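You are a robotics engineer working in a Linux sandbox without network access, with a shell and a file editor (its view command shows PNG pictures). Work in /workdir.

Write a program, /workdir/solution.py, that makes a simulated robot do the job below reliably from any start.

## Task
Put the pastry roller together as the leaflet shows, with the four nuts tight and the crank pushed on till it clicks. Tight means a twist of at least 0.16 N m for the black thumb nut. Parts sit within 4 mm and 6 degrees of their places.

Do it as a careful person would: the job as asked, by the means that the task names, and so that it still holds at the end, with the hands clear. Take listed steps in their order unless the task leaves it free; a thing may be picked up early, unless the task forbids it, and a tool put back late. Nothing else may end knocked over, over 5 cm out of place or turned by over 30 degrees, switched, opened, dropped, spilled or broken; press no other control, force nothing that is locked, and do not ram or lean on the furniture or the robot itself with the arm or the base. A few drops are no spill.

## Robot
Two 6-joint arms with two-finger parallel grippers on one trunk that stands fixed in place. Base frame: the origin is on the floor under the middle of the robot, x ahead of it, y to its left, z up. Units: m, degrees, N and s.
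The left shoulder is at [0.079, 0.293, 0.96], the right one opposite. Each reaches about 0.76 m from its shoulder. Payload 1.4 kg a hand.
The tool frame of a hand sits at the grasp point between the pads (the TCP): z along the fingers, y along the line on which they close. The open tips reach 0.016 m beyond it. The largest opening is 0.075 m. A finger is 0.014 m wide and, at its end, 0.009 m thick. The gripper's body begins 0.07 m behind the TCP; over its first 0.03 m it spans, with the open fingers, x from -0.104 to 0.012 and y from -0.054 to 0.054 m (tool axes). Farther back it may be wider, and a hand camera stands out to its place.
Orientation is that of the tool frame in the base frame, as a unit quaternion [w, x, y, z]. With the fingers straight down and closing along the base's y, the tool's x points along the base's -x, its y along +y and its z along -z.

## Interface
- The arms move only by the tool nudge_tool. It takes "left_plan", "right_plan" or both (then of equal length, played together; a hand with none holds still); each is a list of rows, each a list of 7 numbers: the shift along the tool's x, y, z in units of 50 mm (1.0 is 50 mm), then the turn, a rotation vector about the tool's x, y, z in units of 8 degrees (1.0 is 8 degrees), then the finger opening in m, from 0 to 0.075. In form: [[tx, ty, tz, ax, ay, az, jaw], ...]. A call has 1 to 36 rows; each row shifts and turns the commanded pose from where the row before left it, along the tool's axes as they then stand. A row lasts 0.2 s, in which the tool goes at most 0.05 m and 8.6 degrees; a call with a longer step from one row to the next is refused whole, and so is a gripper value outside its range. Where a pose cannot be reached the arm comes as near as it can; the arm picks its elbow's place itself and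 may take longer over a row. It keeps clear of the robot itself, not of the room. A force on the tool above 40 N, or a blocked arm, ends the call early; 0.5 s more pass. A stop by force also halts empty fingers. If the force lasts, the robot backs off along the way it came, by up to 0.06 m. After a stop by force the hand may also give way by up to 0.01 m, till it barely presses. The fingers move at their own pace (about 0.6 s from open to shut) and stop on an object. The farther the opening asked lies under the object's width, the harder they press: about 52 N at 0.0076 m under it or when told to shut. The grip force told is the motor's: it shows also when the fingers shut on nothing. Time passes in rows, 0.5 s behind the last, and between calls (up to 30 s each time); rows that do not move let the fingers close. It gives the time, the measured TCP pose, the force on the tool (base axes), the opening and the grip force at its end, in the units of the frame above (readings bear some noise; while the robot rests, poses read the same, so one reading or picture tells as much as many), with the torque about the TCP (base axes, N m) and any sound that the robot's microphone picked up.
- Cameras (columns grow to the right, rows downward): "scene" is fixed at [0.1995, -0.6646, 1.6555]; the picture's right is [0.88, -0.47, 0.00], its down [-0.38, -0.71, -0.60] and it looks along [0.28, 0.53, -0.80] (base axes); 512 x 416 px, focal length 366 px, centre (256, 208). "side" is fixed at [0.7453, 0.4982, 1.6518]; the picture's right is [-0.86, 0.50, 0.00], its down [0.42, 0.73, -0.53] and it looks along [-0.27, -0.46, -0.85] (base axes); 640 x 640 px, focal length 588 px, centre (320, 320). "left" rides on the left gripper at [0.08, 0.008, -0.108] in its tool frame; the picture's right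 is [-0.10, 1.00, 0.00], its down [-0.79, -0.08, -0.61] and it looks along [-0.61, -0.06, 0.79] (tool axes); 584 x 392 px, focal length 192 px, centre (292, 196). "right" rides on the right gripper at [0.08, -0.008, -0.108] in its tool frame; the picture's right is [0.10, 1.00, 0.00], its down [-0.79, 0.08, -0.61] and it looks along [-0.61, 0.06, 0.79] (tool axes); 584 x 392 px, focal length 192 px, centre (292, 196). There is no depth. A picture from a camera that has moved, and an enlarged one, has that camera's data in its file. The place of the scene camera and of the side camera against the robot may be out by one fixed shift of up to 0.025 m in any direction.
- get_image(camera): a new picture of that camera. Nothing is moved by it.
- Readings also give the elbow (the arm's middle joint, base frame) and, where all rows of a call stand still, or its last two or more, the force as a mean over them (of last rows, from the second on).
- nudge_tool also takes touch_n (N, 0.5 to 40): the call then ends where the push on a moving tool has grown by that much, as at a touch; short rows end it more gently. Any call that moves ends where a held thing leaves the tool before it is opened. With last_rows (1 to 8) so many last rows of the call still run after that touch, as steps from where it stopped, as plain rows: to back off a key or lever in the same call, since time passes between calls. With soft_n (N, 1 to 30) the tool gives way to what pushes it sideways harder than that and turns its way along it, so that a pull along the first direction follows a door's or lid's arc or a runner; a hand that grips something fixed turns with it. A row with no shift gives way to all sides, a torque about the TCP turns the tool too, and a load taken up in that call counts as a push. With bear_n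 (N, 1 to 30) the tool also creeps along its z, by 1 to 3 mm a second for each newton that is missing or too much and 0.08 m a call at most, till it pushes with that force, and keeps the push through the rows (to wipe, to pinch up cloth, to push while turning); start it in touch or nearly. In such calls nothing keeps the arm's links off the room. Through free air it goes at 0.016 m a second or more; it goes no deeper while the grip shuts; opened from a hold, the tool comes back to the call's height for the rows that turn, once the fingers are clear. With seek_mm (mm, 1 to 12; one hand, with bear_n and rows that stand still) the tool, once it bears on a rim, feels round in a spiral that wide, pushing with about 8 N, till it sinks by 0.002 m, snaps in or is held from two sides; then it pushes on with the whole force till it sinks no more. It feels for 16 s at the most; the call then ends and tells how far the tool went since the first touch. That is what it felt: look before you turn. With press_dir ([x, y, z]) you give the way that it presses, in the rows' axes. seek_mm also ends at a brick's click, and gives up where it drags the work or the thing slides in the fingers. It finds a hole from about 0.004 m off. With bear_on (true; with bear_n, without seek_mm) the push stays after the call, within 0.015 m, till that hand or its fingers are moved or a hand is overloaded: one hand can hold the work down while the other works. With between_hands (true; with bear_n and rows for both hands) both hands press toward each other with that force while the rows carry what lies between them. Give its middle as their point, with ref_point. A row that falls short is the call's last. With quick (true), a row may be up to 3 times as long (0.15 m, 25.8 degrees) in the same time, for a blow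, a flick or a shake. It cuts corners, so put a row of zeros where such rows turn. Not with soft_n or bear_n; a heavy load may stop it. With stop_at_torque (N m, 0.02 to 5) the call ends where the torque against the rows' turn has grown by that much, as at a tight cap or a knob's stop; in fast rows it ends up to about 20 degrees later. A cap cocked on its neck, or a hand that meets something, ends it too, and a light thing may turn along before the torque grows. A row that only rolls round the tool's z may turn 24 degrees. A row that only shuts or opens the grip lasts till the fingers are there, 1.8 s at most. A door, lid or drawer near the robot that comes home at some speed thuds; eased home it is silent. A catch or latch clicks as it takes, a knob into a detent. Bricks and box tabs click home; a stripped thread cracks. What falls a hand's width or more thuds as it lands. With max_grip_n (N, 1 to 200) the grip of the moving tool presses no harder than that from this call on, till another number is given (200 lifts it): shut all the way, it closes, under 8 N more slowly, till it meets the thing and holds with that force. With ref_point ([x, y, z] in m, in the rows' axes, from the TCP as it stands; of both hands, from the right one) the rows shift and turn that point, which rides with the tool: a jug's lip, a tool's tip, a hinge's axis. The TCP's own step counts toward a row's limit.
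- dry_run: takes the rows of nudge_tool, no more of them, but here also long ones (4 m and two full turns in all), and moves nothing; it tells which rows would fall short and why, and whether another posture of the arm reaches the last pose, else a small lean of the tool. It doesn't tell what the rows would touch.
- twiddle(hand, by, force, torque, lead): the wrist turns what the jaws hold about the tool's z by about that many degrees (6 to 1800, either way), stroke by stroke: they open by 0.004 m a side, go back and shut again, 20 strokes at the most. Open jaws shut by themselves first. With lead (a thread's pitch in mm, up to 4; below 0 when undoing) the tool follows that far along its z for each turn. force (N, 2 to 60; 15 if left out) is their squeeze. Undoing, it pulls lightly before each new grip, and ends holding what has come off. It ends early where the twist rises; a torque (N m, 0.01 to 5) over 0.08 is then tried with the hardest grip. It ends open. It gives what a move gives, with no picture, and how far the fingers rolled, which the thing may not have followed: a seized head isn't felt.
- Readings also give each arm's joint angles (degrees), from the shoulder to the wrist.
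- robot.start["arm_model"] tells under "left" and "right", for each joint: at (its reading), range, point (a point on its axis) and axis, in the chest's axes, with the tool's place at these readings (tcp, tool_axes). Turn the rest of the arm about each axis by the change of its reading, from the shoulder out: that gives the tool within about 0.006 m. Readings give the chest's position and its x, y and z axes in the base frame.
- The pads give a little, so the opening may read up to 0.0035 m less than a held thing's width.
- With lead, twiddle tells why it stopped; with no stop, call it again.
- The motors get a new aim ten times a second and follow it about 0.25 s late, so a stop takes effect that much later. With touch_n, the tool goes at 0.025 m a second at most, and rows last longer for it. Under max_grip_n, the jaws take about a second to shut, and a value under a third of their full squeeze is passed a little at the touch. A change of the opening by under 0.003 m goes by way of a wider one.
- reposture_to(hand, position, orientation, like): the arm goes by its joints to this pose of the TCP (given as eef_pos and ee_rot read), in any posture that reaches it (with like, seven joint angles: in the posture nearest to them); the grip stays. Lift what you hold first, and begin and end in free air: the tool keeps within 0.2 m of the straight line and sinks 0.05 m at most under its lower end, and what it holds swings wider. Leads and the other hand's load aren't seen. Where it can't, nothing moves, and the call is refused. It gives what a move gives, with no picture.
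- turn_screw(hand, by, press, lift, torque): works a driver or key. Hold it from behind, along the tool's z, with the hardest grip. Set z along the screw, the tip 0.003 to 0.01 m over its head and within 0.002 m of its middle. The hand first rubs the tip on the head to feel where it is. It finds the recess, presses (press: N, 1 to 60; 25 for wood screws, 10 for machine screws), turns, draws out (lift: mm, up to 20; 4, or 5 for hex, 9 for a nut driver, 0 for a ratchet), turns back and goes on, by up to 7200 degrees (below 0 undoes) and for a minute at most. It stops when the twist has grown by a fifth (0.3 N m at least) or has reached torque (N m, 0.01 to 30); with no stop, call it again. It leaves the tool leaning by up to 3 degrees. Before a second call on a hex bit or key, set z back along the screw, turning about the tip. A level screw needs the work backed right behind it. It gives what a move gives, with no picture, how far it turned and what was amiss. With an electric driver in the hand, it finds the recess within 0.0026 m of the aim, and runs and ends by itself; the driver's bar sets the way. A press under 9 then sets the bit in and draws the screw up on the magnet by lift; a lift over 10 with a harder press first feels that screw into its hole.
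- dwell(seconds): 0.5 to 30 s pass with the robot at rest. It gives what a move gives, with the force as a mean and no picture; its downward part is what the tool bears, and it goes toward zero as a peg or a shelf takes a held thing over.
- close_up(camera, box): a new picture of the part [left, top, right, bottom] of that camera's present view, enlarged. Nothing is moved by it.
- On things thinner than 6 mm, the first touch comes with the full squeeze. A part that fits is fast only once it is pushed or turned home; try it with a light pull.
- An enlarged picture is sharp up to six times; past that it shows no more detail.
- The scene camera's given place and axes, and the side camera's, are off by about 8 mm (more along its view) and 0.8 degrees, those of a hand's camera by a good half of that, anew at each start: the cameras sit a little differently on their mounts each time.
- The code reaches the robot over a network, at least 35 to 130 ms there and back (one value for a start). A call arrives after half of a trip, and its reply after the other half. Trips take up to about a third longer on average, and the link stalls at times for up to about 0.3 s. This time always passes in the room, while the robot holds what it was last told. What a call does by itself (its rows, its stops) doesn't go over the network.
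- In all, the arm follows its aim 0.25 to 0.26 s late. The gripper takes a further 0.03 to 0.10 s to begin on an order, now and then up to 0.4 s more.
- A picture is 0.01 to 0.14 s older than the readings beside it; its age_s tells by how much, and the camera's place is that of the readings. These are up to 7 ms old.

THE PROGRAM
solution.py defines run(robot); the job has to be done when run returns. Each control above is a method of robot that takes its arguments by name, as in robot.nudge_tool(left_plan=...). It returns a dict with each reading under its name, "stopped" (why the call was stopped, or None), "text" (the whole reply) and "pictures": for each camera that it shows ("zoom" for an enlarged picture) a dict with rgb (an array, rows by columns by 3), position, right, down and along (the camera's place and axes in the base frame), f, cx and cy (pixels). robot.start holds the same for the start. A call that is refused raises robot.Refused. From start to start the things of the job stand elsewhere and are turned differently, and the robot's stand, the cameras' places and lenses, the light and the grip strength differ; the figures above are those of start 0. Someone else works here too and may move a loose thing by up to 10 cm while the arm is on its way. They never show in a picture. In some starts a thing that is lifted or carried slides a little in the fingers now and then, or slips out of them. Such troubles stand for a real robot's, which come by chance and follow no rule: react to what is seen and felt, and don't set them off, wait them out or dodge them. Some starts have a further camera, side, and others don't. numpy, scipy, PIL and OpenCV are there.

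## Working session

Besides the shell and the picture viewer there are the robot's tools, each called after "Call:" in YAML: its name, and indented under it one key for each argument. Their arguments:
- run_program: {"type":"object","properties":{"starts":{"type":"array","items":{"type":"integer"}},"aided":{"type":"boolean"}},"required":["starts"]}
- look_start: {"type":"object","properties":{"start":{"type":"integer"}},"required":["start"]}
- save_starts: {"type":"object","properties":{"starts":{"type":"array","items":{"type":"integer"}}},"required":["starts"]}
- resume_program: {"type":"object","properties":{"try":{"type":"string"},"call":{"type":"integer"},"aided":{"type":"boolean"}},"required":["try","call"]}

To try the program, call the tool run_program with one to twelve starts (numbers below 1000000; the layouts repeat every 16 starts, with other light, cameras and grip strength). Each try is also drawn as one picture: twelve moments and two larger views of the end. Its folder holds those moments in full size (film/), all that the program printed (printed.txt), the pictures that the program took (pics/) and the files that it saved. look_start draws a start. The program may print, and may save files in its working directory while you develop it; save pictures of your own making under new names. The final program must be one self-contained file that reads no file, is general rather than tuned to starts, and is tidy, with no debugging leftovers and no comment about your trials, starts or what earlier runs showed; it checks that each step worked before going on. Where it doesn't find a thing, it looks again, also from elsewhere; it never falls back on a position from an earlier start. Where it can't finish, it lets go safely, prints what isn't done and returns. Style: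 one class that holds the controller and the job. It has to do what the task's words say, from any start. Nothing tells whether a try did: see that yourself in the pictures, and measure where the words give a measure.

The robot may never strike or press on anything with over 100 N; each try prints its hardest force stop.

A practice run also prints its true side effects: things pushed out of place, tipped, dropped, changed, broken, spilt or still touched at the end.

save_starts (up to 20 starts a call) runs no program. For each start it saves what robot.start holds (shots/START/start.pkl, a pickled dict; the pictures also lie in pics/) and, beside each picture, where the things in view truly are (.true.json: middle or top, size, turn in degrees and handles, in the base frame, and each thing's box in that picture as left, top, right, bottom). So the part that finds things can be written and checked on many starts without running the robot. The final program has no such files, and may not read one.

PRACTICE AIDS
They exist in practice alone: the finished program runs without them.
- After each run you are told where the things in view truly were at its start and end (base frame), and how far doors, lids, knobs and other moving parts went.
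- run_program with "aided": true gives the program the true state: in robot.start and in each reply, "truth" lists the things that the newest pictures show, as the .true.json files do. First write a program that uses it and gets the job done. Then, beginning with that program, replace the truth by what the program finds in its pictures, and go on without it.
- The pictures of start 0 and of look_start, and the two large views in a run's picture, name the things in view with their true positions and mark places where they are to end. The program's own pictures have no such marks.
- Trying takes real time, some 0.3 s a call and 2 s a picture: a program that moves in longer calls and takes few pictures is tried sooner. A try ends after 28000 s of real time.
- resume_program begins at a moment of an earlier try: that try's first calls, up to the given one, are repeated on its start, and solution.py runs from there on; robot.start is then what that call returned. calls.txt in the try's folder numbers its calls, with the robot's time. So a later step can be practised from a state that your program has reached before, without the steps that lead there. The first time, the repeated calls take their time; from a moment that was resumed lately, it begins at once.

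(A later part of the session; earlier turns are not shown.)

```bash
cd /workdir && cat src/d_ctl.py | sed -n 421,660p; cat src/g_nut.py
```

```text
        seen = inv(base) @ tool @ inv(true_pose(arm.name, q, states[:, arm.slots]))
        slopes = untwist(seen @ self.base_pose(states)).T / nudges
        wobble = slopes[:, arm.slots][:, -6:]
        self.doubt[-4:, -4:] += np.diag([0.2 * MM, 0.2 * MM, 0, 0.05]) ** 2
        doubt = slopes @ self.doubt @ slopes.T + wobble @ spread(0.8, 0.15) @ wobble.T
        body, blocks = self.machine()
        found = fit(body, base if start is None else start, pictures, doubt, widths, blocks, base)
        found.good = found.score > least and found.share > 0.03
        if not found.good:
            found.pose = base
            return found
        gain = self.doubt @ slopes.T @ inv(doubt)
        left = inv(inv(doubt) + found.information) + spread(0.2, 0.03)
        self.state = self.state + gain @ untwist(inv(base) @ found.pose)
        self.doubt = self.doubt - gain @ (doubt - left) @ gain.T
        self.base.pose = self.base_pose(self.state)
        for thing in self.things:
            if thing.home:
                thing.pose = self.base.pose @ thing.seat
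        found.pose = self.pose(arm, q) @ inv(tool) @ found.pose
        return found

    def base_guesses(self, picture, glimpse):
        """Yields poses that the base may have near a glimpse of it, bare or built on."""
        yield from sweep(self.base.body, shift(z=self.table()), picture, around(glimpse, 0.1), 2)
        if self.things:
            body, (x, y, yaw) = self.machine()[0], grid(*[np.linspace(-0.04, 0.04, 5)] * 2, (-12, 0, 12))
            doubt = spread(np.array([30, 30, 3]), np.array([1, 1, 10]))
            yield max((fit(body, start, [picture], doubt, (14, 10, 7, 4, 2))
                       for start in glimpse @ shift(x, y) @ turn(Z, yaw)), key=lambda f: f.score).pose

    def find_base(self, arm):
        """Searches for the base from several places; gives the picture that shows it."""
        body, rest = self.base.body, shift(z=self.table())
        known = [] if self.base.pose is None else [self.base.pose]
        for place in known + [shift(0.42, y * SIDE[arm.name]) @ rest for y in (0.12, -0.1, 0.35)]:
            self.look_at(arm, origin(place), 0.42)
            for glimpse in known + sweep(body, rest, self.photo(arm), BENCH, 1):
                if norm(origin(glimpse - place)) > 0.04:
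                    self.look_at(arm, origin(glimpse), 0.42)
                picture = self.photo_of(arm, act(glimpse, body.corners), 0.05)
                for start in self.base_guesses(picture, glimpse):
                    state, doubt = self.state.copy(), self.doubt.copy()
                    if self.base.missing:
                        self.state[-4:-2], self.state[-1] = origin(start)[:2], heading(start)
                        self.doubt[-4:, -4:] += np.diag([0.05, 0.05, 0, 20]) ** 2
                    if self.sight_base([picture], (10, 7, 4, 2, 1), start, 0.38).good:
                        self.base.missing = False
                        return picture
                    self.state, self.doubt = state, doubt
        raise Setback("the base was not found", self.base)

    def calibrate(self):
        """Has each arm look at the base in several postures."""
        prior, pictures = self.doubt.copy(), []
        for arm in self.arms[::-1]:
            self.set_jaws(arm, 0.075)
            self.photo(arm)
            self.look_at(arm, (0.42, 0.12 * SIDE[arm.name], self.table()), 0.42)
            self.calibrate_mount(arm)
            own = [self.find_base(arm)]
            for _ in range(4):
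                self.look_at(arm, origin(self.base.pose) + 0.04 * EZ, 0.34, [picture.q for picture in own])
                own.append(self.photo_of(arm, act(self.base.pose, self.base.body.corners)))
                self.sight_base(own[-1:], (10, 6, 3, 1.5, 0.7))
            pictures += own
        self.doubt = prior
        for picture in pictures:
            self.sight_base([picture])
        self.things.append(self.base)

    # ----------------------------------------------------------------------- finding the parts

    def blocks(self, thing, *excepted):
        """The solids of the other things that may hide this one."""
        others = [(arm.load, self.pose(arm) @ arm.grip) for arm in self.arms if arm.load is not None]
        others += [(t, t.pose) for t in self.standing() if t.kind not in ("tray", "cradle")]
        return np.concatenate([NO_BLOCKS] + [
            planes_at(t.body, pose) for t, pose in others if norm(origin(pose - thing.pose)) < 0.25
            and not any(t is other for other in (thing, *excepted))])

    def judge(self, thing, pictures, doubt):
        """Rates a supposed part by all the pictures, and takes its pose from the clearest one."""
        total, weights, clearest, start = 0.0, 0.0, 0.0, thing.pose
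        for picture in pictures:
            if in_view(picture, act(start, thing.body.corners)).mean() < 0.45:
                continue
            blocks = self.blocks(thing)
            found = fit(thing.body, start, [picture], spread(*doubt, start), (4, 2.5, 1.5, 0.8), blocks)
            merit = found.score * (0.5 + 0.5 * colour_match(thing.body, found.pose, picture, blocks))
            total, weights = total + merit * found.share ** 2, weights + found.share ** 2
            clearness = merit * found.share * picture.f / norm(origin(picture.pose - start)) ** 0.5
            if clearness > clearest:
                thing.pose, clearest = found.pose, clearness
        thing.merit = total / (weights + 0.25)
        return thing

    @staticmethod
    def overlaps(thing, others):
        body = thing.body
        core = act(thing.pose, 0.75 * body.skin + 0.25 * body.skin.mean(0))
        width = np.ptp(body.corners, axis=0)[:2].min()
        return any(norm(centre_of(other) - centre_of(thing)) < 0.8 * width if other.kind == thing.kind else
                   (planes_at(other.body, other.pose) @ np.c_[core, np.ones(len(core))].T
                    < 2 * MM).all(1).any(0).mean() > 0.15 for other in others)

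    def search(self, kind, count, pictures, area=BENCH, astray=False):
        """The likeliest parts of a kind that the pictures show besides the known things.

        Parts that have gone astray may lie on any side, and aslant on top of something.
        """
        body, tried, chosen = SHAPES[kind], [], []
        doubt = np.array([(7, 7, 7), (6, 6, 6)] if astray else [(7, 7, 2.5), (1, 1, 5)])
        for rest, _ in rests(kind)[:None if astray else 1]:
            for picture in pictures:
                for start in sweep(body, shift(z=self.table() + 2 * MM) @ rest, picture, area, count + 1):
                    found = fit(body, start, [picture], spread(*doubt, start), (4, 2.5, 1.5, 0.8))
                    thing = thing_at(kind, found.pose)
                    if found.score < 0.42 or self.overlaps(thing, self.things + [
                            t for t in chosen if t.merit > SURE and not astray]):
                        continue
                    tried.append(self.judge(thing, pictures, doubt))
                    chosen = []
                    for thing in sorted(tried, key=lambda t: -t.merit):
                        if thing.merit > LIKELY and not self.overlaps(thing, chosen):
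                            chosen.append(thing)
                if sum(thing.merit > SURE for thing in chosen) >= count:
                    break
        return chosen[:count]

    def find_trays(self, pictures):
        """Finds the trays as grey rectangles on the table."""
        step, yaws, scores = 5 * MM, np.arange(-90, 90, 3), []
        xs, ys = (np.arange(0, size * CELL, step) + corner for size, corner in zip(MAP_SIZE, MAP_CORNER))
        points = np.stack(grid(xs, ys, [self.table() + TRAY_RIM * MM]), 1)
        grey = sum(in_view(picture, points).reshape(len(xs), -1) * (sample(
            colour_maps(picture)[TIN], project(picture, points).reshape(len(xs), -1, 2)) - 0.5)
            for picture in pictures).clip(-0.5, 0.5)
        around_middle = np.stack(grid(*[np.arange(-50, 51) * step] * 2, [0]), 1)
        for yaw in yaws:
            beyond = (np.abs(act(turn(Z, -yaw), around_middle)) - TRAY * MM)[:, :2].max(1)
            rim = np.where(np.abs(beyond) < 0.025, -np.sign(beyond), 0).reshape(101, 101)
            scores.append(cv2.filter2D(grey, -1, rim / np.abs(rim).sum()))
        scores = np.array(scores) * ((xs > BENCH[0]) & (xs < BENCH[1]))[:, None]
        for _ in range(2):
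            k, i, j = np.unravel_index(scores.argmax(), scores.shape)
            if scores[k, i, j] > 0.25:
                tray = thing_at("tray", shift(xs[i], ys[j], self.table()) @ turn(Z, yaws[k]))
                tray.pose = fit(tray.body, tray.pose, pictures, spread(np.array([5, 5, 0.01]), np.array(
                    [0.01, 0.01, 2])), (5, 3.5, 2.5), self.blocks(tray)).pose
                self.things.append(tray)
            scores[:, np.hypot(xs[:, None] - xs[i], ys - ys[j]) < 0.3] = 0

    def loose(self, *kinds):
        return [t for t in self.things if t.kind in kinds and t.seat is None]

    def nearer_arm(self, point):
        return self.arms[int(point[1] < 0)]

    def name_roller(self, roller):
        """Tells from a close look which way round a roller lies, and how long its shaft is."""
        arm = self.nearer_arm(origin(roller.pose))
        self.look_at(arm, origin(roller.pose), 0.27)
        picture = self.photo_of(arm, act(roller.pose, roller.body.corners), 0.03)
        roller.pose = max((locate(roller.body, pose, picture, spread(np.array([7, 5, 3]), 2), NO_BLOCKS)
                           for pose in roller.pose @ turn(Z, [0, 180])), key=lambda f: f.merit).pose
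        stub = shape(rod((85, 0, 0), (100, 0, 0), 6, ends=(False, True), step=1))
        roller.stub = fit(stub, roller.pose, [picture], spread(0.7, 0.3), (1.2, 0.7)).score

    def overview(self, offset=0.0):
        """Pictures that cover the whole bench."""
        pictures = []
        for x, y in ((0.29, 0.2), (0.29, 0.47), (0.46, 0.47), (0.63, 0.47), (0.63, 0.2), (0.46, 0.2),
                     (0.29, -0.07), (0.29, -0.33), (0.46, -0.33), (0.63, -0.33), (0.63, -0.07), (0.46, -0.07)):
            arm = self.nearer_arm((x, y))
            if self.look_at(arm, (x, y + origin(self.base.pose)[1] + offset, self.table()), 0.4):
                pictures.append(self.photo(arm, (146, 0, 438, 196)))
        return pictures

    def survey(self):
        """Finds the parts and the trays, and marks the level ground between them."""
        pictures = []
        for offset in (0, 0.09, -0.09):
            pictures = self.overview(offset) + pictures
            for kind, count in KIT.items():
                if len(self.loose(kind)) < count:
                    self.things += self.search(kind, count - len(self.loose(kind)), pictures)
            if len(self.loose(*KIT)) == sum(KIT.values()):
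                break
        else:
            raise Setback("some of the parts were not found")
        self.find_trays(pictures)
        for thing in self.loose(*KIT):
            thing.pose = shift(z=-self.footing(thing)) @ thing.pose
        self.far, level = 0.0, np.zeros(MAP_SIZE, np.uint8)
        bounds = self.loose("base", "tray") if len(self.loose("tray")) == 2 else self.things
        corners = np.concatenate([act(t.pose, t.body.corners) for t in bounds])[:, 1::-1]
        cells = np.round((corners - MAP_CORNER[::-1]) / CELL).astype(np.int32)
        self.level = cv2.fillConvexPoly(level, cv2.convexHull(cells), 1) > 0
        rollers = self.loose("short roller")
        for roller in rollers:
            self.name_roller(roller)
            self.things.append(thing_at("cradle", roller.pose))
        longer = max(rollers, key=lambda roller: roller.stub)
        longer.kind, longer.body = "long roller", SHAPES["long roller"]

    def find_near(self, kind, guesses):
        """Looks closely for a part at some guesses and around the first; gives the likeliest."""
        spot, pictures = np.r_[origin(guesses[0])[:2], self.table() + 0.03], []
        arm = self.nearer_arm(spot)
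        for _ in range(3):
            if self.look_at(arm, spot, 0.33, [picture.q for picture in pictures]):
                pictures.append(self.photo_of(arm, spot[None], 0.14))
        found = [self.judge(thing_at(kind, pose), pictures, (6, 5)) for pose in guesses]
        found = [t for t in found if not self.overlaps(t, self.things)]
        found += self.search(kind, 1, pictures, around(guesses[0], 0.2), astray=True)
        found = sorted((t for t in found if t.merit > FOUND), key=lambda t: -t.merit)[:1]
        for t in found:
            t.pose = fit(t.body, t.pose, pictures, spread(8, 6), (4, 2.5, 1.5), self.blocks(t)).pose
        return found

    def refind(self, thing, guesses=()):
        """Looks for a part that was moved or dropped: at some guesses, around its last place, and
        then everywhere."""
        self.things = [t for t in self.things if t is not thing]
        found = self.find_near(thing.kind, [thing.pose, *guesses])
        area = BENCH[0], self.far + 0.04, *BENCH[2:]
        for offset in (0, 0.09):
            if all(t.merit < PLAIN for t in found):
                for glimpse in self.search(thing.kind, 3, self.overview(offset), area, astray=True):
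                    if all(t.merit < SURE for t in found):
                        found += [t for t in self.find_near(thing.kind, [glimpse.pose]) if t.merit > PLAIN]
        self.things.append(thing)
        if found:
            thing.pose = max(found, key=lambda t: t.merit).pose
            thing.missing, thing.astray = False, True

    # ------------------------------------------------------------------------------------ nuts

    def stroke(self, arm, nut, pose, grips):
        """The longest clockwise turn of a nut about a pose in the base's frame that the arm can
        make with one of the grips; gives the nut's poses along it, and the grip."""
        poses = pose @ turn(Z, np.arange(360, -360, -STROKE_STEP))
        tools = self.base.pose @ poses @ inv(grips)[:, None]
        q = self.joints(arm, tools)
        free = np.minimum(leeway(q), leeway(self.joints(arm, shift(z=0.01) @ tools))) > 2
        free[free] = self.clearance(arm, self.relief(without=nut), q[free], NUT_GAP) > 0
        lengths = np.zeros(free.shape, int)
        for k in range(len(poses)):
            lengths[:, k] = np.minimum(STROKE // STROKE_STEP, lengths[:, k - 1] + 1) * free[:, k]
        starts = np.take_along_axis(self.dread(arm, q), np.arange(len(poses)) - (lengths - 1).clip(0), 1)
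        worth = lengths * grips[:, 2, 2, None] ** 4 / (1 + starts)
        row, end = np.unravel_index(worth.argmax(), worth.shape)
        return poses[end + 1 - lengths[row, end]:end + 1], grips[row]

    def thread_holds(self, arm, start):
        """Pulls lightly at a nut whose aim lies a little below the stud's tip; if the hand stays
        behind in an odd place, it pulls once more from there."""
        pulled, pull = shift(z=0.021) @ start, 0.014 * EZ
        self.glide(arm, pulled, 0.005, start, rest=1)
        lag = origin(pulled - self.pose(arm))
        if lag[Z] > 8.5 * MM and norm(lag - pull) > 5 * MM:
            self.ease(arm)
            pulled = shift(*pull) @ self.pose(arm)
            self.glide(arm, pulled, 0.005, rest=1)
        caught = self.holding(arm) and origin(pulled - self.pose(arm))[Z] > 8.5 * MM
        if caught:
            self.glide(arm, shift(*-pull) @ pulled, 0.005, pulled)
        return caught

    def start_nut(self, arm, seat):
        """Turns the nut on its stud with a slight wobble, till a light pull shows that the thread
        has caught."""
        nut, up = arm.load, shift(*seat.way_in)
        for wobble in np.array([2, 3, 3, 4, 4]) * MM:
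            poses, _ = self.stroke(arm, nut, shift(z=0.008) @ seat.pose, arm.grip[None])
            if len(poses) * STROKE_STEP < 45:
                break
            poses = shift(z=-0.008) @ poses
            self.go(arm, self.base.pose @ shift(z=0.008) @ up @ poses[0] @ inv(arm.grip))
            base = self.align(arm, up @ poses[0], 1 * MM, EZ)
            tools = base @ shift(z=2 * MM) @ spiral(wobble, len(poses)) @ poses @ inv(arm.grip)
            self.glide(arm, tools[0], 0.005)
            self.follow(arm, self.reach(arm, tools), len(poses) * 0.24 * MM)
            if self.thread_holds(arm, tools[-1]):
                return self.release(arm, 0.03 * EZ)
        raise Setback("the nut does not catch the thread")

    def turn_nut(self, arm, tools, slowly):
        """Plays a stroke, in small steps once the nut resists; gives how far it got, and whether
        the twist became firm."""
        path = self.reach(arm, tools)
        if not slowly and self.follow(arm, path, stop_at_torque=0.25):
            return len(path), False
        first = 0 if slowly else norm(path - arm.q, axis=1).argmin()
        for k in range(first, min(first + 15, len(path) - 1)):
            self.follow(arm, path[k:k + 2], rest=2)
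            if self.reply[arm.name + "_torque"][Z] > TIGHT:
                return k + 2, True
        return min(first + 16, len(path)), False

    def tighten(self, nut, seat):
        """Runs a nut down its stud, stroke by stroke, till it takes a firm twist in two grips in a
        row; the second is higher, so that a finger that jams cannot feign it."""
        height = np.clip(self.seating(nut, seat)[Z], 0, 0.009)
        pitches = np.array([0, 10, -10, 20, -20, 30, -30])
        grips = inv(shift(z=15 * MM) @ hanging(0, pitches) @ shift(z=-PAD))
        plans = [(*self.stroke(arm, nut, nut.seat, grips), arm) for arm in self.arms]
        poses, grip, arm = max(plans, key=lambda plan: len(plan[0]) / (1 + len(plan[2].mishaps))
                               - 50 * norm(origin(self.pose(plan[2]) - nut.pose)))
        if len(poses) * STROKE_STEP < 30:
            raise Setback("the nut cannot be turned from here")
        tools = poses @ inv(grip)
        self.open_freely(arm, NUT_GAP)
        self.go(arm, self.base.pose @ shift(z=0.04) @ tools[0])
        _, base = self.view_machine(arm)
        self.settle(arm, base @ shift(z=0.028) @ tools[0], 3 * MM, EZ, tries=2)
        self.glide(arm, base @ shift(z=height) @ tools[0], 0.012)
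        firm = turned = 0
        while firm < 2 and turned < 11 * 360:
            stroke = base @ shift(z=max(0, height - turned * THREAD / 360) + 2 * MM * firm) @ tools
            self.settle(arm, stroke[0], 2.5 * MM, tries=2)
            self.set_jaws(arm, 0)
            count, tight = self.turn_nut(arm, stroke, firm > 0) if arm.gap > 0.024 else (0, False)
            self.set_jaws(arm, NUT_GAP)
            if not count:
                break
            firm, turned = (firm + 1) * tight, turned + count * STROKE_STEP
            if firm < 2:
                self.follow(arm, np.r_[[arm.q], self.reach(arm, stroke[count - 1::-1])], rest=1)
        self.glide(arm, shift(z=0.04) @ self.pose(arm))
        down = self.seating(nut, seat)[Z] < 4 * MM
        if turned >= 11 * 360 and not down:
            nut.misses += 1
            raise Setback("the nut does not run down its stud", nut)
        if firm < 2 or not down:
            raise Setback("the nut is not tight")
```

```bash
cd /workdir && cat dev/wrap.py dev/ed.py dev/off.py dev/d36.py dev/d32.py
```

```text
# ===== development wrapper =====
import pickle, time, traceback
np.set_printoptions(linewidth=200, suppress=True, precision=2)
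_LOG = open('log.txt', 'w', buffering=1)
def S6(x): return np.round(np.r_[x[:3]*1e3, x[3:]], 1)
def P6(T): return np.round(np.r_[T[:3,3]*1e3, np.degrees(np.arctan2(T[1,0],T[0,0])), np.degrees(np.arccos(np.clip(T[2,2],-1,1)))], 1)
import os
START=int(os.getcwd().split("start")[-1]) if "start" in os.getcwd() else -1
FORCE=[]
CAP=[1300]
class Capped(BaseException): pass
class Spy:
    def __init__(s, r): s._r=r; s.start=r.start; s.Refused=r.Refused; s.n=0; s.truth=r.start.get('truth'); s.t=r.start.get('t',0); s.last=None
    def __getattr__(s, name):
        f=getattr(s._r,name)
        def call(**k):
            if s.n>CAP[0]: log('CAPPED'); raise Capped()
            s.n+=1; r=f(**k); s.last=r; s.t=r.get('t',s.t)
            if r.get('truth') is not None and r.get('pictures'): s.truth=r['truth']
            if r.get('stopped'): log('   STOPPED', name, r['stopped'])
            for key in r:
                if 'out of reach' in key or 'sound' in key or 'heard' in key: log('   NOTE', key, r[key])
            return r
        return call
SPY=[None]
def log(*a): print('[%d %.0f]'%(SPY[0].n, SPY[0].t), *a, file=_LOG)
_fit=fit; LASTFIT=[]
def fit(body, pose, pictures, covariance, widths, blocks=None, mean=None):
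    f=_fit(body,pose,pictures,covariance,widths,blocks,mean); LASTFIT.append((body,Record(**vars(f)),pictures,blocks,pose)); del LASTFIT[:-18]; return f
_locate=locate; LASTLOC=[None]; LASTLOCS=[]
def locate(body,pose,picture,*a,**k):
    f=_locate(body,pose,picture,*a,**k); f.picture=picture; LASTLOC[0]=f; LASTLOCS.append(f); del LASTLOCS[:-12]; return f
def overlay(picture, items, name):
    im=np.ascontiguousarray(picture.rgb[:,:,::-1])
    for body,pose,blocks,col in items:
        pts=act(pose,outline(body,pose,picture)[0]); pts=pts[in_view(picture,pts,blocks)]
        for u in project(picture,pts): cv2.circle(im,(int(u[0]*16),int(u[1]*16)),8,col,-1,cv2.LINE_AA,4)
    cv2.imwrite(name,im,[cv2.IMWRITE_JPEG_QUALITY,88])
class Dev(Assembler):
    def __init__(s, robot):
        SPY[0]=Spy(robot); s.shots=[]; s.small=[]; super().__init__(SPY[0])
    def photo(s, arm, box=None):
        p=super().photo(arm,box); p.n=SPY[0].n; p.truth=SPY[0].truth
        s.shots.append(dict(n=p.n,arm=arm.name,q=p.q,gap=p.gap,f=p.f,centre=p.centre,pose=p.pose,tool=p.tool,white=p.white,truth=p.truth,box=box)); return p
    def expose(s, arm, box):
        r=super().expose(arm,box); open('shots.txt','a').write('%d\n'%SPY[0].n)
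        if arm.mount is not None and apart(r[1],arm.nominal)[0]>2.5*MM: log('SWAY',S6(untwist(inv(arm.nominal)@r[1])))
        return r
    def calibrate_mount(s, arm):
        m=arm.mount.copy(); ok=super().calibrate_mount(arm); log('mount',arm.name,ok,S6(untwist(m@inv(arm.mount))),'score %.2f'%max(f[1].score for f in LASTFIT[-18:]),arm.white); return ok
    def sight_base(s, pictures, *a, **k):
        b=s.base_pose(s.state); r=super().sight_base(pictures,*a,**k); body,f,_,blocks,_=LASTFIT[-1]
        log('base',pictures[0].arm.name,'pic',pictures[0].n,'score %.2f share %.2f'%(f.score,f.share),'innov',S6(untwist(inv(b)@f.pose)),'->',s.state[-4:]*[1e3,1e3,1e3,1],'' if r.good else 'FAILED')
        if not r.good or f.score<.45: overlay(pictures[0],[(body,f.pose,blocks,(255,0,255))],'o%04d_base.jpg'%pictures[0].n)
        return r
    def sight(s, thing, picture, *a, **k):
        b=thing.pose; r=super().sight(thing,picture,*a,**k); f=LASTLOC[0]
        log('sight',thing.kind,'pic',picture.n,'merit %.2f score %.2f share %.2f'%(f.merit,f.score,f.share),'moved',S6(untwist(inv(b)@f.pose)),'' if r else 'FAILED')
        picture.items=getattr(picture,'items',[])+[(thing.body,f.pose,s.blocks(thing),(255,0,255) if r else (0,0,255))]
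        overlay(picture,picture.items,'o%04d_sight.jpg'%picture.n); return r
    def sight_around(s, thing, picture):
        r=super().sight_around(thing,picture); overlay(picture,picture.items+[(t.body,t.pose,None,(255,255,0)) for t in s.loose('tray')],'o%04d_sight.jpg'%picture.n); return r
    def inspect(s, arm, *a, **k):
        g=arm.grip; r=False
        try: super().inspect(arm,*a,**k); r=True
        finally:
            f=LASTLOC[0]; picture=f.picture
            log('inspect' if s.holding(arm) else 'EMPTY',arm.load.kind,'pic',picture.n,'merit %.2f score %.2f share %.2f gap %.1f'%(f.merit,f.score,f.share,arm.gap*1e3),'moved',S6(untwist(inv(picture.tool)@f.pose@inv(g))),'' if r else 'FAILED')
            overlay(picture,[(arm.load.body,f.pose,None,(255,0,255))],'o%04d_hand.jpg'%picture.n)
    def pick(s, plan):
        log('PICK',plan.thing.kind,plan.arm.name,'cost %.1f skew %d gap %.0f'%(plan.cost,plan.skew,plan.gap*1e3),'tool',P6(plan.tool),'grip',S6(untwist(inv(plan.grip)))[:3]); super().pick(plan)
    def seating(s, thing, seat, *a):
        del LASTLOCS[:]
        try: r=super().seating(thing,seat,*a); log('SEATED',thing.kind,S6(r),'merits',np.array([f.merit for f in LASTLOCS])); return r
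        finally:
            if LASTLOCS: f=max(LASTLOCS,key=lambda f:f.merit); p=f.picture; overlay(p,[(thing.body,f.pose,s.blocks(thing),(255,0,255))],'o%04d_seat.jpg'%p.n)
    def recover(s, e, seat):
        log('SETBACK',e); print('[%d]'%SPY[0].n,e); s.dump('back%d.pkl'%SPY[0].n); super().recover(e,seat)
    def drag(s, thing):
        log('DRAG',thing.kind,P6(thing.pose)); super().drag(thing)
    def set_jaws(s, arm, opening, **k):
        r=super().set_jaws(arm,opening,**k)
        if opening==0: log('  shut %.1f'%(arm.gap*1e3))
        return r
    def refind(s, thing, *a):
        p=thing.pose; super().refind(thing,*a); log('REFIND',thing.kind,P6(p),'->',P6(thing.pose),'missing' if thing.missing else '')
    def search(s, kind, count, pictures, *a, **k):
        r=super().search(kind,count,pictures,*a,**k); log('search',kind,len(pictures),*['%s %.2f'%(P6(t.pose),t.merit) for t in r]); return r
    def turn_nut(s, arm, tools, slowly):
        r=super().turn_nut(arm,tools,slowly); log('  stroke','SLOW' if slowly else '',len(tools),r,'T',s.reply[arm.name+'_torque'],'F',s.reply[arm.name+'_contact_force'],'gap %.1f'%(arm.gap*1e3)); return r
    def install(s, seat):
        k=[x is seat for x in LEAFLET].index(True); k=k+100*any(t.home and t.seat is seat.pose for t in s.things); log('STEP',k,seat.kind); super().install(seat); s.dump('s%d.pkl'%(k+1)); log('DUMP',k+1)
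    def push_crank(s, arm):
        s.pushing=True
        try: super().push_crank(arm)
        finally: s.pushing=False
    def release(s, arm, *a):
        log('  release',arm.load.kind,P6(inv(s.base.pose)@s.pose(arm)@arm.grip)); super().release(arm,*a)
    def enter(s, arm, seat):
        s.entering=True
        try: return super().enter(arm,seat)
        finally: s.entering=False
    def view_machine(s, arm):
        r=super().view_machine(arm); s.seen=r[1]; return r
    def follow(s, arm, path, *a, **k):
        r=super().follow(arm,path,*a,**k)
        if getattr(s,'entering',0) and len(a) and np.ndim(a[0])==0 and a[0]==0.006:
            log('  ENTER',r,'aim',P6(inv(s.seen)@s.pose(arm,path[-1])@arm.grip),'at',P6(inv(s.seen)@s.pose(arm)@arm.grip),'F',s.seen[:3,:3].T@s.reply[arm.name+'_contact_force'])
        return r
    def glide(s, arm, goal, *a, **k):
        r=super().glide(arm,goal,*a,**k)
        if not r or miss(s.pose(arm),goal)>5*MM: log('    glide',r,'off',S6(np.r_[origin(s.pose(arm)-goal),untwist(inv(goal)@s.pose(arm))[3:]]),'F',s.reply[arm.name+'_contact_force'])
        return r
    def survey(s):
        super().survey()
        for t in s.things: log('thing',t.kind,P6(t.pose),'%.2f'%getattr(t,'merit',0),'%.2f'%getattr(t,'stub',0))
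        s.dump('s0.pkl'); log('DUMP',0)
    def make_way(s, seat):
        super().make_way(seat); log('MADE WAY',seat.kind)
    def press(s, *a):
        log('PRESS'); super().press(*a)
    def settle(s, arm, goal, *a, **k):
        n=SPY[0].n; e=S6(untwist(inv(goal)@s.pose(arm))); super().settle(arm,goal,*a,**k); log('  settle',SPY[0].n-n,e,'->',S6(untwist(inv(goal)@s.pose(arm))))
    def send(s, arm, aims, **k):
        a0,q0=arm.aim,arm.q; r=super().send(arm,aims,**k)
        if getattr(s,'pushing',0):
            H=inv(s.seen)@s.pose(arm)@arm.grip; F=np.array(s.reply[arm.name+'_contact_force']); M=np.array(s.reply[arm.name+'_torque'])+np.cross(origin(s.pose(arm)-s.pose(arm)@arm.grip),F)
            log('  PUSH',s.clicked,'hub',H[:3,3]*1e3,'axis',np.degrees(H[1:3,0]),'F',s.seen[:3,:3].T@F,'M',s.seen[:3,:3].T@M,'gap %.1f'%(arm.gap*1e3))
        open('joints.txt','a').write(' '.join(['%d %d %d %d %d'%(SPY[0].n,arm.name=='right',r,arm.load is not None,len(aims))]+['%.3f'%v for v in np.r_[a0,q0,arm.aim,arm.q,arm.way,arm.stickiness]])+'\n'); return r
    def drive(s, arm, goal, relief):
        ok=super().drive(arm,goal,relief)
        if not ok: log('drive failed',arm.name,arm.q,goal)
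        return ok
    def dump(s, name='state.pkl', **more):
        pickle.dump(dict(state=s.state,doubt=s.doubt,arms=[dict(vars(a),load=None if a.load is None else [t is a.load for t in s.things].index(True)) for a in s.arms],things=[{k:v for k,v in vars(t).items() if k!='body'} for t in s.things],shots=s.shots,far=s.far,level=s.level,**more),open(name,'wb'))
    def restore(s, name):
        d=pickle.load(open(name,'rb')); s.state,s.doubt=d['state'],d['doubt']; s.far=d.get('far',.62); s.level=d.get('level')
        s.things=[Record(**{'home':t['seat'] is not None,'misses':0,'regrasps':0,'astray':False,'missing':False,**t},body=SHAPES[t['kind']]) for t in d['things']]; s.base=s.things[0]
        for t in s.things:
            if t.seat is not None: t.seat=min([x for x in LEAFLET if x.kind==t.kind],key=lambda x:norm(origin(x.pose-t.seat))).pose
        s.arms=[Record(**{'mishaps':[],**a}) for a in d['arms']]
        for a in s.arms:
            if not hasattr(a,'stickiness'): a.stickiness=np.full(6,.9)
            if not hasattr(a,'f'): a.f=[x['f'] for x in d['shots'] if x['arm']==a.name][0]; a.size=(584,392)
        for a in s.arms: a.load=None if a.load is None else s.things[a.load]
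        return d
def sub(f,a,b,n=1):
    f='/workdir/'+f; s=open(f).read(); assert s.count(a)>=1,(f,a); assert n==0 or s.count(a)==1,('many',f,a); open(f,'w').write(s.replace(a,b))
def span(f,a,b,new):
    f='/workdir/'+f; s=open(f).read(); i=s.index(a); j=s.index(b,i+1) if b else len(s); open(f,'w').write(s[:i]+new+s[j:])
import sys,pickle,glob,time; sys.path[:0]=['dev','.']
from core import *
import core
from mont import mont
np.set_printoptions(linewidth=200,suppress=True,precision=2)
def S6(x): return np.round(np.r_[x[:3]*1e3, x[3:]], 1)
def P6(T): return np.round(np.r_[T[:3,3]*1e3, np.degrees(np.arctan2(T[1,0],T[0,0])), np.degrees(np.arccos(np.clip(T[2,2],-1,1)))], 1)
class Fake:
    def __init__(s): s.start=pickle.load(open('shots/0/start.pkl','rb'))
def load(run,name='state.pkl'):
    d=pickle.load(open(f'runs/{run}/{name}','rb')); s=Assembler(Fake()); s.state,s.doubt=d['state'],d['doubt']
    s.things=[Record(**{'home':t['seat'] is not None,'misses':0,'regrasps':0,'astray':False,'missing':False,**t},body=SHAPES[t['kind']]) for t in d['things']]
    for t in s.things:
        if t.seat is not None: t.seat=min([x for x in LEAFLET if x.kind==t.kind],key=lambda x:norm(origin(x.pose-t.seat))).pose
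    if s.things: s.base=s.things[0]
    s.arms=[Record(**{'mishaps':[],**a}) for a in d['arms']]
    for a in s.arms: a.load=None if a.load is None else s.things[a.load]
    for a in s.arms:
        if not hasattr(a,'f'): a.f=[x['f'] for x in d['shots'] if x['arm']==a.name][0]; a.size=(584,392)
    s.far=d.get('far',.62); s.level=d.get('level')
    s.d=d; s.run=run; return s
def surveyed(run):
    s=load(run); s.things=[Record(**t,body=SHAPES[t['kind']]) for t in pickle.load(open(f'runs/{run}/things.pkl','rb'))]; s.base=s.things[0]; s.surveyed=True
    for t in sorted([t for t in s.things if t.kind=='short roller'],key=lambda t:t.pose[0,3])[:1]: t.kind='long roller'; t.body=SHAPES[t.kind]
    s.map_level_ground([pic(s,n) for n in s.d['survey']]); return s
def pic(s,n,asis=False):
    sh=[x for x in s.d['shots'] if x['n']==n][0]; fs=sorted([f for f in glob.glob(f'runs/{s.run}/pics/*.png') if '/000_' not in f],key=lambda f:int(f.split('/')[-1].split('_')[0])); fs=fs[-len(open(f'runs/{s.run}/shots.txt').readlines()):] if glob.glob(f'runs/{s.run}/shots.txt') else fs; rgb=cv2.imread(fs[[int(l) for l in open(f'runs/{s.run}/shots.txt')].index(n) if glob.glob(f'runs/{s.run}/shots.txt') else [x['n'] for x in s.d['shots']].index(n)])[:,:,::-1].copy()
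    arm=[a for a in s.arms if a.name==sh['arm']][0]
    p=Record(arm=arm,q=sh['q'],gap=sh['gap'],rgb=rgb,f=sh['f'],white=arm.white,centre=sh['centre'],colours=None,smooth=cv2.GaussianBlur(rgb.astype(np.float32),(0,0),.7),truth=sh['truth'],n=n)
    s.register(p)
    if asis: p.blocks=p.blocks@p.tool@inv(sh['tool']); p.pose,p.tool=sh['pose'],sh['tool']
    return p
def overlay(picture,items,scale=1,im=None):
    if im is None: im=cv2.resize(picture.rgb[:,:,::-1],None,fx=scale,fy=scale,interpolation=cv2.INTER_CUBIC)
    for body,pose,col,*bl in items:
        pts=act(pose,outline(body,pose,picture)[0]); pts=pts[in_view(picture,pts,*bl)]
        for u in (project(picture,pts)+.5)*scale-.5: cv2.circle(im,(int(u[0]*16),int(u[1]*16)),8,col,-1,cv2.LINE_AA,4)
    return im
import sys; sys.path.insert(0,'dev')
from off import *
for pk in ('s13.pkl','back853.pkl'):
    s=load('054_start122',pk); t=s.loose('nut')[0]; print(P6(t.pose),s.table(),[P6(x.pose) for x in s.loose('tray')])
    relief=s.relief(-1); arm=s.arms[0]; poses=t.pose@spins('nut'); hold=holds('nut',poses)
    T=(poses[:,None]@hold.poses).reshape(-1,4,4); q=s.joints(arm,LIFT[:,None]@T); lee=leeway(q).min(0)
    tips=T[:,2,:]@[0,0,.016,1]-np.abs(T[:,2,0])*.007-t.pose[2,3]-2.4*MM
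    ok=(lee>2)&(tips>0); print(len(T),ok.sum())
    sf=s.shortfall(arm,relief,q[0][ok],.0396)[:,0]; o=np.argsort(sf)[:6]
    for i in o:
        TT=T[ok][i]; read=forward('left',q[0][ok][i])[0]
        beyond = np.abs(act(read, GUARD_BALLS[:, :3])) - GUARD_BOX
        print('  sf %.1f'%(sf[i]*1e3),P6(TT),'z',TT[:3,2],np.round(q[0][ok][i]),'lee %.1f'%lee[ok][i],'guard',((norm(beyond.clip(0),axis=1)-GUARD_BALLS[:,3]).min()*1e3).round(1),'hand',s.sunk(relief,act(TT,hand_skin(.0396)))[0].round(4))
    t0=time.time(); print(s.plan_pick(arm,t,s.places_of(LEAFLET[13]),relief).cost,s.plan_fetch([t],s.places_of(LEAFLET[13])).cost,time.time()-t0)
import sys; sys.path.insert(0,'dev')
from d17 import *
import re
for k in map(int,sys.argv[1:]):
    s=anyrun(RUNS[k]); out=[]
    for st in LEAFLET[:16]:
        things=s.loose(st.kind); places=s.places_of(st); txt=''
        for _ in range(5):
            p=s.plan_fetch(things,places)
            if not np.isfinite(p.cost): txt+='NOPLAN'; break
            a=p.arm; a.load,a.grip,a.width=p.thing,p.grip,p.width; things=[p.thing]
            txt+='%s%.0f'%(a.name[0].upper(),p.cost)
            G=s.plan_place(a,places)
            if G is not None: a.load=None; break
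            G=s.plan_place(a,p.places); a.load=None
            if G is None: txt+='NOSTAND'; break
            p.thing.pose=G; p.thing.regrasps+=1
        t=things[0]; t.seat=st.pose; t.pose=s.base.pose@st.pose; out.append(txt)
    print(k,' '.join(out),flush=True)
```

```bash
cd /workdir && export OMP_NUM_THREADS=1 && python3 dev/d36.py; grep -n "nut" runs/054_start122/log.txt | sed -n 1,200p | grep -v stroke | tail -70
```

```text
[217.  214.3 737.7   0.    0.2] 0.7443985476575058 [array([403. , 253. , 742.1,  -0.7,   0. ]), array([ 400.4, -375.7,  741.8,   -0.3,    0. ])]
3600 1404
  sf 0.5 [ 219.3  214.2  765.9 -179.9  165.1] z [-0.26  0.   -0.97] [-18.  29. 131.  38.   6. -19.] lee 38.2 guard 41.1 hand 0.0005
  sf 0.5 [ 219.3  214.2  765.9 -179.9  165.1] z [-0.26  0.   -0.97] [-18.  29. 131.  38.   6. -19.] lee 38.2 guard 41.1 hand 0.0005
  sf 3.0 [ 220.4  214.2  765.6 -179.9  157.6] z [-0.38  0.   -0.92] [-16.  36. 124.  46.   8. -17.] lee 31.5 guard 55.0 hand 0.003
  sf 3.0 [ 220.4  214.2  765.6 -179.9  157.6] z [-0.38  0.   -0.92] [-16.  36. 124.  46.   8. -17.] lee 31.5 guard 55.0 hand 0.003
  sf 3.0 [ 219.3  214.2  763.4 -179.9  165.1] z [-0.26  0.   -0.97] [-18.  29. 131.  38.   6. -19.] lee 38.8 guard 39.1 hand 0.003
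  sf 3.0 [ 219.3  214.2  763.4 -179.9  165.1] z [-0.26  0.   -0.97] [-18.  29. 131.  38.   6. -19.] lee 38.8 guard 39.1 hand 0.003
inf inf 14.743509531021118
[222.6 215.3 742.7  -0.    2.3] 0.7443985476575058 [array([407.4, 249.7, 746.9,  -0.1,   0. ]), array([ 400.4, -375.7,  741.8,   -0.3,    0. ])]
3600 1418
  sf 1.2 [222.7 215.7 771.2 179.9 174.7] z [-0.09 -0.01 -1.  ] [-18.  20. 139.  30.   4. -20.] lee 30.8 guard 23.2 hand 0.0012
  sf 1.2 [222.7 215.7 771.2 179.9 174.7] z [-0.09 -0.01 -1.  ] [-18.  20. 139.  30.   4. -20.] lee 30.8 guard 23.2 hand 0.0012
  sf 1.9 [223.9 215.7 771.  179.8 167.2] z [-0.22 -0.01 -0.98] [-17.  27. 132.  38.   6. -18.] lee 37.9 guard 42.2 hand 0.0019
  sf 1.9 [223.9 215.7 771.  179.8 167.2] z [-0.22 -0.01 -0.98] [-17.  27. 132.  38.   6. -18.] lee 37.9 guard 42.2 hand 0.0019
  sf 3.0 [ 222.7  216.   771.2 -165.2  174.3] z [-0.09 -0.05 -1.  ] [-15.  19. 141.  28.   6. -31.] lee 28.7 guard 23.8 hand 0.003
  sf 3.0 [ 222.7  216.   771.2 -165.2  174.3] z [-0.09 -0.05 -1.  ] [-15.  19. 141.  28.   6. -31.] lee 28.7 guard 23.8 hand 0.003
inf inf 14.647453546524048
415:[471 814] SETBACK no grasp for the nut is within reach
416:[471 814] STEP 11 nut
417:[476 835] sight nut pic 476 merit 0.73 score 0.73 share 1.00 moved [ 6.9 -3.8 -4.2  0.4 -0.6 -0.1] 
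418:[476 835] PICK nut left cost 18.2 skew 0 gap 48 tool [295.2 337.  768.  120.1 136.3] grip [-3.2  5.5 20.4]
423:[481 841] inspect nut pic 481 merit 0.80 score 0.80 share 1.00 gap 25.8 moved [ 1.5  0.   0.7 -0.4 -1.9  0.4] 
424:[483 853]   release nut [-102.3 -186.4   -0.9 -150.1    0.1]
425:[486 855] sight nut pic 486 merit 0.75 score 0.82 share 1.00 moved [ 3.  -0.5 -0.6  0.3  0.1  0. ] 
426:[490 868] sight nut pic 490 merit 0.68 score 0.71 share 1.00 moved [ 6.5  4.   2.   0.4 -0.6 -0. ] 
427:[490 868] PICK nut right cost 3.7 skew 0 gap 48 tool [349.5  68.2 766.9 180.  179.1] grip [ 0.  0. 23.]
432:[497 877] inspect nut pic 497 merit 0.74 score 0.75 share 1.00 gap 26.5 moved [-1.1  0.  -3.3  0.4  0.6 -0. ] 
433:[499 884] inspect nut pic 499 merit 0.74 score 0.74 share 1.00 gap 26.5 moved [ 0.5 -0.1 -0.7  0.2  0.7  0. ] 
436:[505 888] inspect nut pic 505 merit 0.70 score 0.71 share 1.00 gap 26.5 moved [ 0.5  0.  -0.6  0.2  0.5 -0. ] 
439:[509 890] inspect nut pic 509 merit 0.68 score 0.68 share 1.00 gap 26.5 moved [-0.1  0.   0.  -0.   0.1  0. ] 
442:[515 893] inspect nut pic 515 merit 0.66 score 0.67 share 1.00 gap 26.5 moved [-0.  -0.   0.   0.   0.1 -0. ] 
447:[521 907]   release nut [ 69.3 -28.5 143.6 144.4   0.4]
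449:[524 909] SEATED nut [ 1.2  0.3  4.7 -0.1 -0.3 -0. ] merits [0.52 0.61]
487:[584 1112] SEATED nut [ 0.2  0.2  1.1  0.6 -0.4 -0. ] merits [0.65 0.66]
489:[584 1112] STEP 12 nut
490:[588 1141] sight nut pic 588 merit 0.62 score 0.63 share 1.00 moved [ 8.3  0.1  4.4  0.   0.4 -0. ] 
491:[588 1141] PICK nut left cost 16.3 skew 0 gap 48 tool [238.7 432.9 765.2 135.  179.5] grip [-0.  0. 23.]
496:[593 1148] inspect nut pic 593 merit 0.77 score 0.77 share 1.00 gap 25.7 moved [-0.6  0.1  1.   0.1  0.2  0. ] 
497:[595 1153]   release nut [-253.7 -196.     4.8  105.1    0.1]
498:[598 1156] sight nut pic 598 merit 0.56 score 0.57 share 1.00 moved [-0.4  2.1  1.   0.3 -0.4 -0. ] 
499:[602 1170] sight nut pic 602 merit 0.79 score 0.79 share 1.00 moved [-4.5  2.9  0.9 -0.3  0.8  0. ] 
500:[602 1170] PICK nut right cost 10.8 skew 0 gap 48 tool [ 378.8  209.7  771.5 -105.3  142.6] grip [-1.4 -5.3 24.1]
507:[610 1178] inspect nut pic 610 merit 0.85 score 0.85 share 1.00 gap 25.9 moved [ 0.5 -0.  -1.3 -0.2 -0.3  0.1] 
508:[612 1182] inspect nut pic 612 merit 0.83 score 0.83 share 1.00 gap 25.9 moved [ 0.3 -0.  -0.4 -0.3  0.4  0.2] 
515:[620 1189] inspect nut pic 620 merit 0.83 score 0.83 share 1.00 gap 25.8 moved [ 0.2  0.  -0.1  0.2 -0.3 -0.1] 
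518:[626 1206] inspect nut pic 626 merit 0.84 score 0.84 share 1.00 gap 25.8 moved [-0.   0.1  0.1  0.2  0.1 -0.1] 
521:[632 1209] inspect nut pic 632 merit 0.85 score 0.85 share 1.00 gap 25.8 moved [ 0.2  0.  -0.2 -0.  -0.2  0. ] 
526:[638 1212] inspect nut pic 638 merit 0.82 score 0.82 share 1.00 gap 25.8 moved [ 0.1  0.   0.   0.2 -0.7 -0.2] 
529:[644 1229] inspect nut pic 644 merit 0.83 score 0.83 share 1.00 gap 25.8 moved [ 0.2  0.  -0.2  0.2 -0.  -0.1] 
533:[650 1233] inspect nut pic 650 merit 0.83 score 0.83 share 1.00 gap 25.8 moved [-0.1  0.1  0.1  0.1 -0.1 -0. ] 
536:[653 1234] inspect nut pic 653 merit 0.83 score 0.83 share 1.00 gap 25.8 moved [-0.  -0.   0.  -0.  -0.1  0. ] 
541:[659 1238] inspect nut pic 659 merit 0.83 score 0.83 share 1.00 gap 25.8 moved [-0.   0.  -0.2 -0.   0.5  0. ] 
545:[669 1257] inspect nut pic 669 merit 0.84 score 0.84 share 1.00 gap 25.8 moved [ 0.1 -0.  -0.  -0.1  0.1  0. ] 
549:[675 1261] inspect nut pic 675 merit 0.84 score 0.84 share 1.00 gap 25.8 moved [-0.1  0.   0.1 -0.1  0.8  0.1] 
553:[679 1263] inspect nut pic 679 merit 0.84 score 0.84 share 1.00 gap 25.8 moved [-0.3  0.   0.1  0.1  2.3 -0. ] 
556:[683 1265] inspect nut pic 683 merit 0.86 score 0.86 share 1.00 gap 25.8 moved [-0.  -0.  -0.  -0.   0.3  0. ] 
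561:[692 1280]   release nut [-68.3  23.7 143.4   9.    0.6]
563:[695 1282] SEATED nut [-0.1 -0.2  7.7  0.  -0.2  0. ] merits [0.26 0.67]
663:[838 1580] SEATED nut [ 0.   0.2  1.   0.2 -0.  -0. ] merits [0.71 0.71]
665:[838 1580] STEP 13 nut
666:[838 1580] DRAG nut [217.  214.3 737.7   0.    0.2]
668:[841 1604] sight nut pic 841 merit 0.68 score 0.75 share 1.00 moved [2.1 3.1 9.3 0.4 0.9 0. ] 
670:[853 1634] search nut 3 [223.8 216.7 748.8  -0.    0.5] 0.64
671:[853 1634] REFIND nut [306. 194. 747.   0.   1.] -> [222.6 215.3 742.7  -0.    2.3] 
672:[853 1634] SETBACK no grasp for the nut is within reach
673:[853 1634] STEP 13 nut
674:[853 1634] DRAG nut [222.6 215.3 742.7  -0.    2.3]
676:[856 1668] sight nut pic 856 merit 0.61 score 0.62 share 1.00 moved [-0.3 -0.4  1.8 -0.  -0.3 -0. ] 
678:[866 1685] search nut 3 [219.6 203.7 745.8  -0.1   3.6] 0.66
679:[866 1685] REFIND nut [230.1 186.  744.5  -0.    2.6] -> [220.9 202.2 743.8  -0.1   5.1] 
680:[869 1707] sight nut pic 869 merit 0.66 score 0.66 share 1.00 moved [ 1.5 -0.  -2.4 -2.  -2.   0.1] 
681:[869 1707] PICK nut left cost 21.4 skew 0 gap 48 tool [221.4 203.5 769.7 179.3 171.7] grip [ 2.3  0.  28.2]
686:[874 1718] inspect nut pic 874 merit 0.61 score 0.62 share 1.00 gap 26.1 moved [ 1.2 -0.  -0.4 -0.2  4.2 -0.1] 
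687:[876 1726]   release nut [ -88.4 -214.7    0.8  -29.5    0.3]
688:[879 1729] sight nut pic 879 merit 0.70 score 0.72 share 1.00 moved [-1.9  2.2  0.   0.2  0.2 -0. ] 
689:[884 1748] sight nut pic 884 merit 0.70 score 0.79 share 1.00 moved [-3.8 -2.9  0.6 -0.1  0.4  0. ] 
690:[884 1748] PICK nut right cost 9.1 skew 0 gap 48 tool [332.2  62.2 769.9 -29.7 150.2] grip [-1.2  4.3 24.8]
696:[889 1755] inspect nut pic 889 merit 0.82 score 0.84 share 1.00 gap 26.5 moved [-0.2 -0.   1.2  0.1 -0.3 -0.1] 
697:[891 1760] inspect nut pic 891 merit 0.87 score 0.87 share 1.00 gap 26.5 moved [-0.1 -0.1  0.2 -0.1 -0.3  0. ] 
700:[894 1761] inspect nut pic 894 merit 0.86 score 0.87 share 1.00 gap 26.5 moved [-0.1  0.   0.2  0.  -0.1 -0. ] 
703:[900 1779] inspect nut pic 900 merit 0.87 score 0.88 share 1.00 gap 26.5 moved [ 0.   0.   0.1  0.  -0.  -0. ] 
706:[903 1780] inspect nut pic 903 merit 0.86 score 0.87 share 1.00 gap 26.5 moved [-0. -0.  0. -0.  0.  0.] 
710:[909 1798] inspect nut pic 909 merit 0.87 score 0.87 share 1.00 gap 26.5 moved [ 0.1 -0.  -0.   0.   0.1 -0. ] 
716:[917 1804] inspect nut pic 917 merit 0.86 score 0.87 share 1.00 gap 26.5 moved [-0.  0. -0.  0.  0. -0.] 
720:[922 1816]   release nut [-68.8 -31.7 144.2 153.4   0.9]
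722:[925 1818] SEATED nut [-0.4 -0.9  8.1  0.2 -0.1  0. ] merits [0.26 0.64]
787:[1018 2055] SEATED nut [ 0.6 -0.5  0.8  0.4 -0.2 -0. ] merits [0.72 0.73]
```

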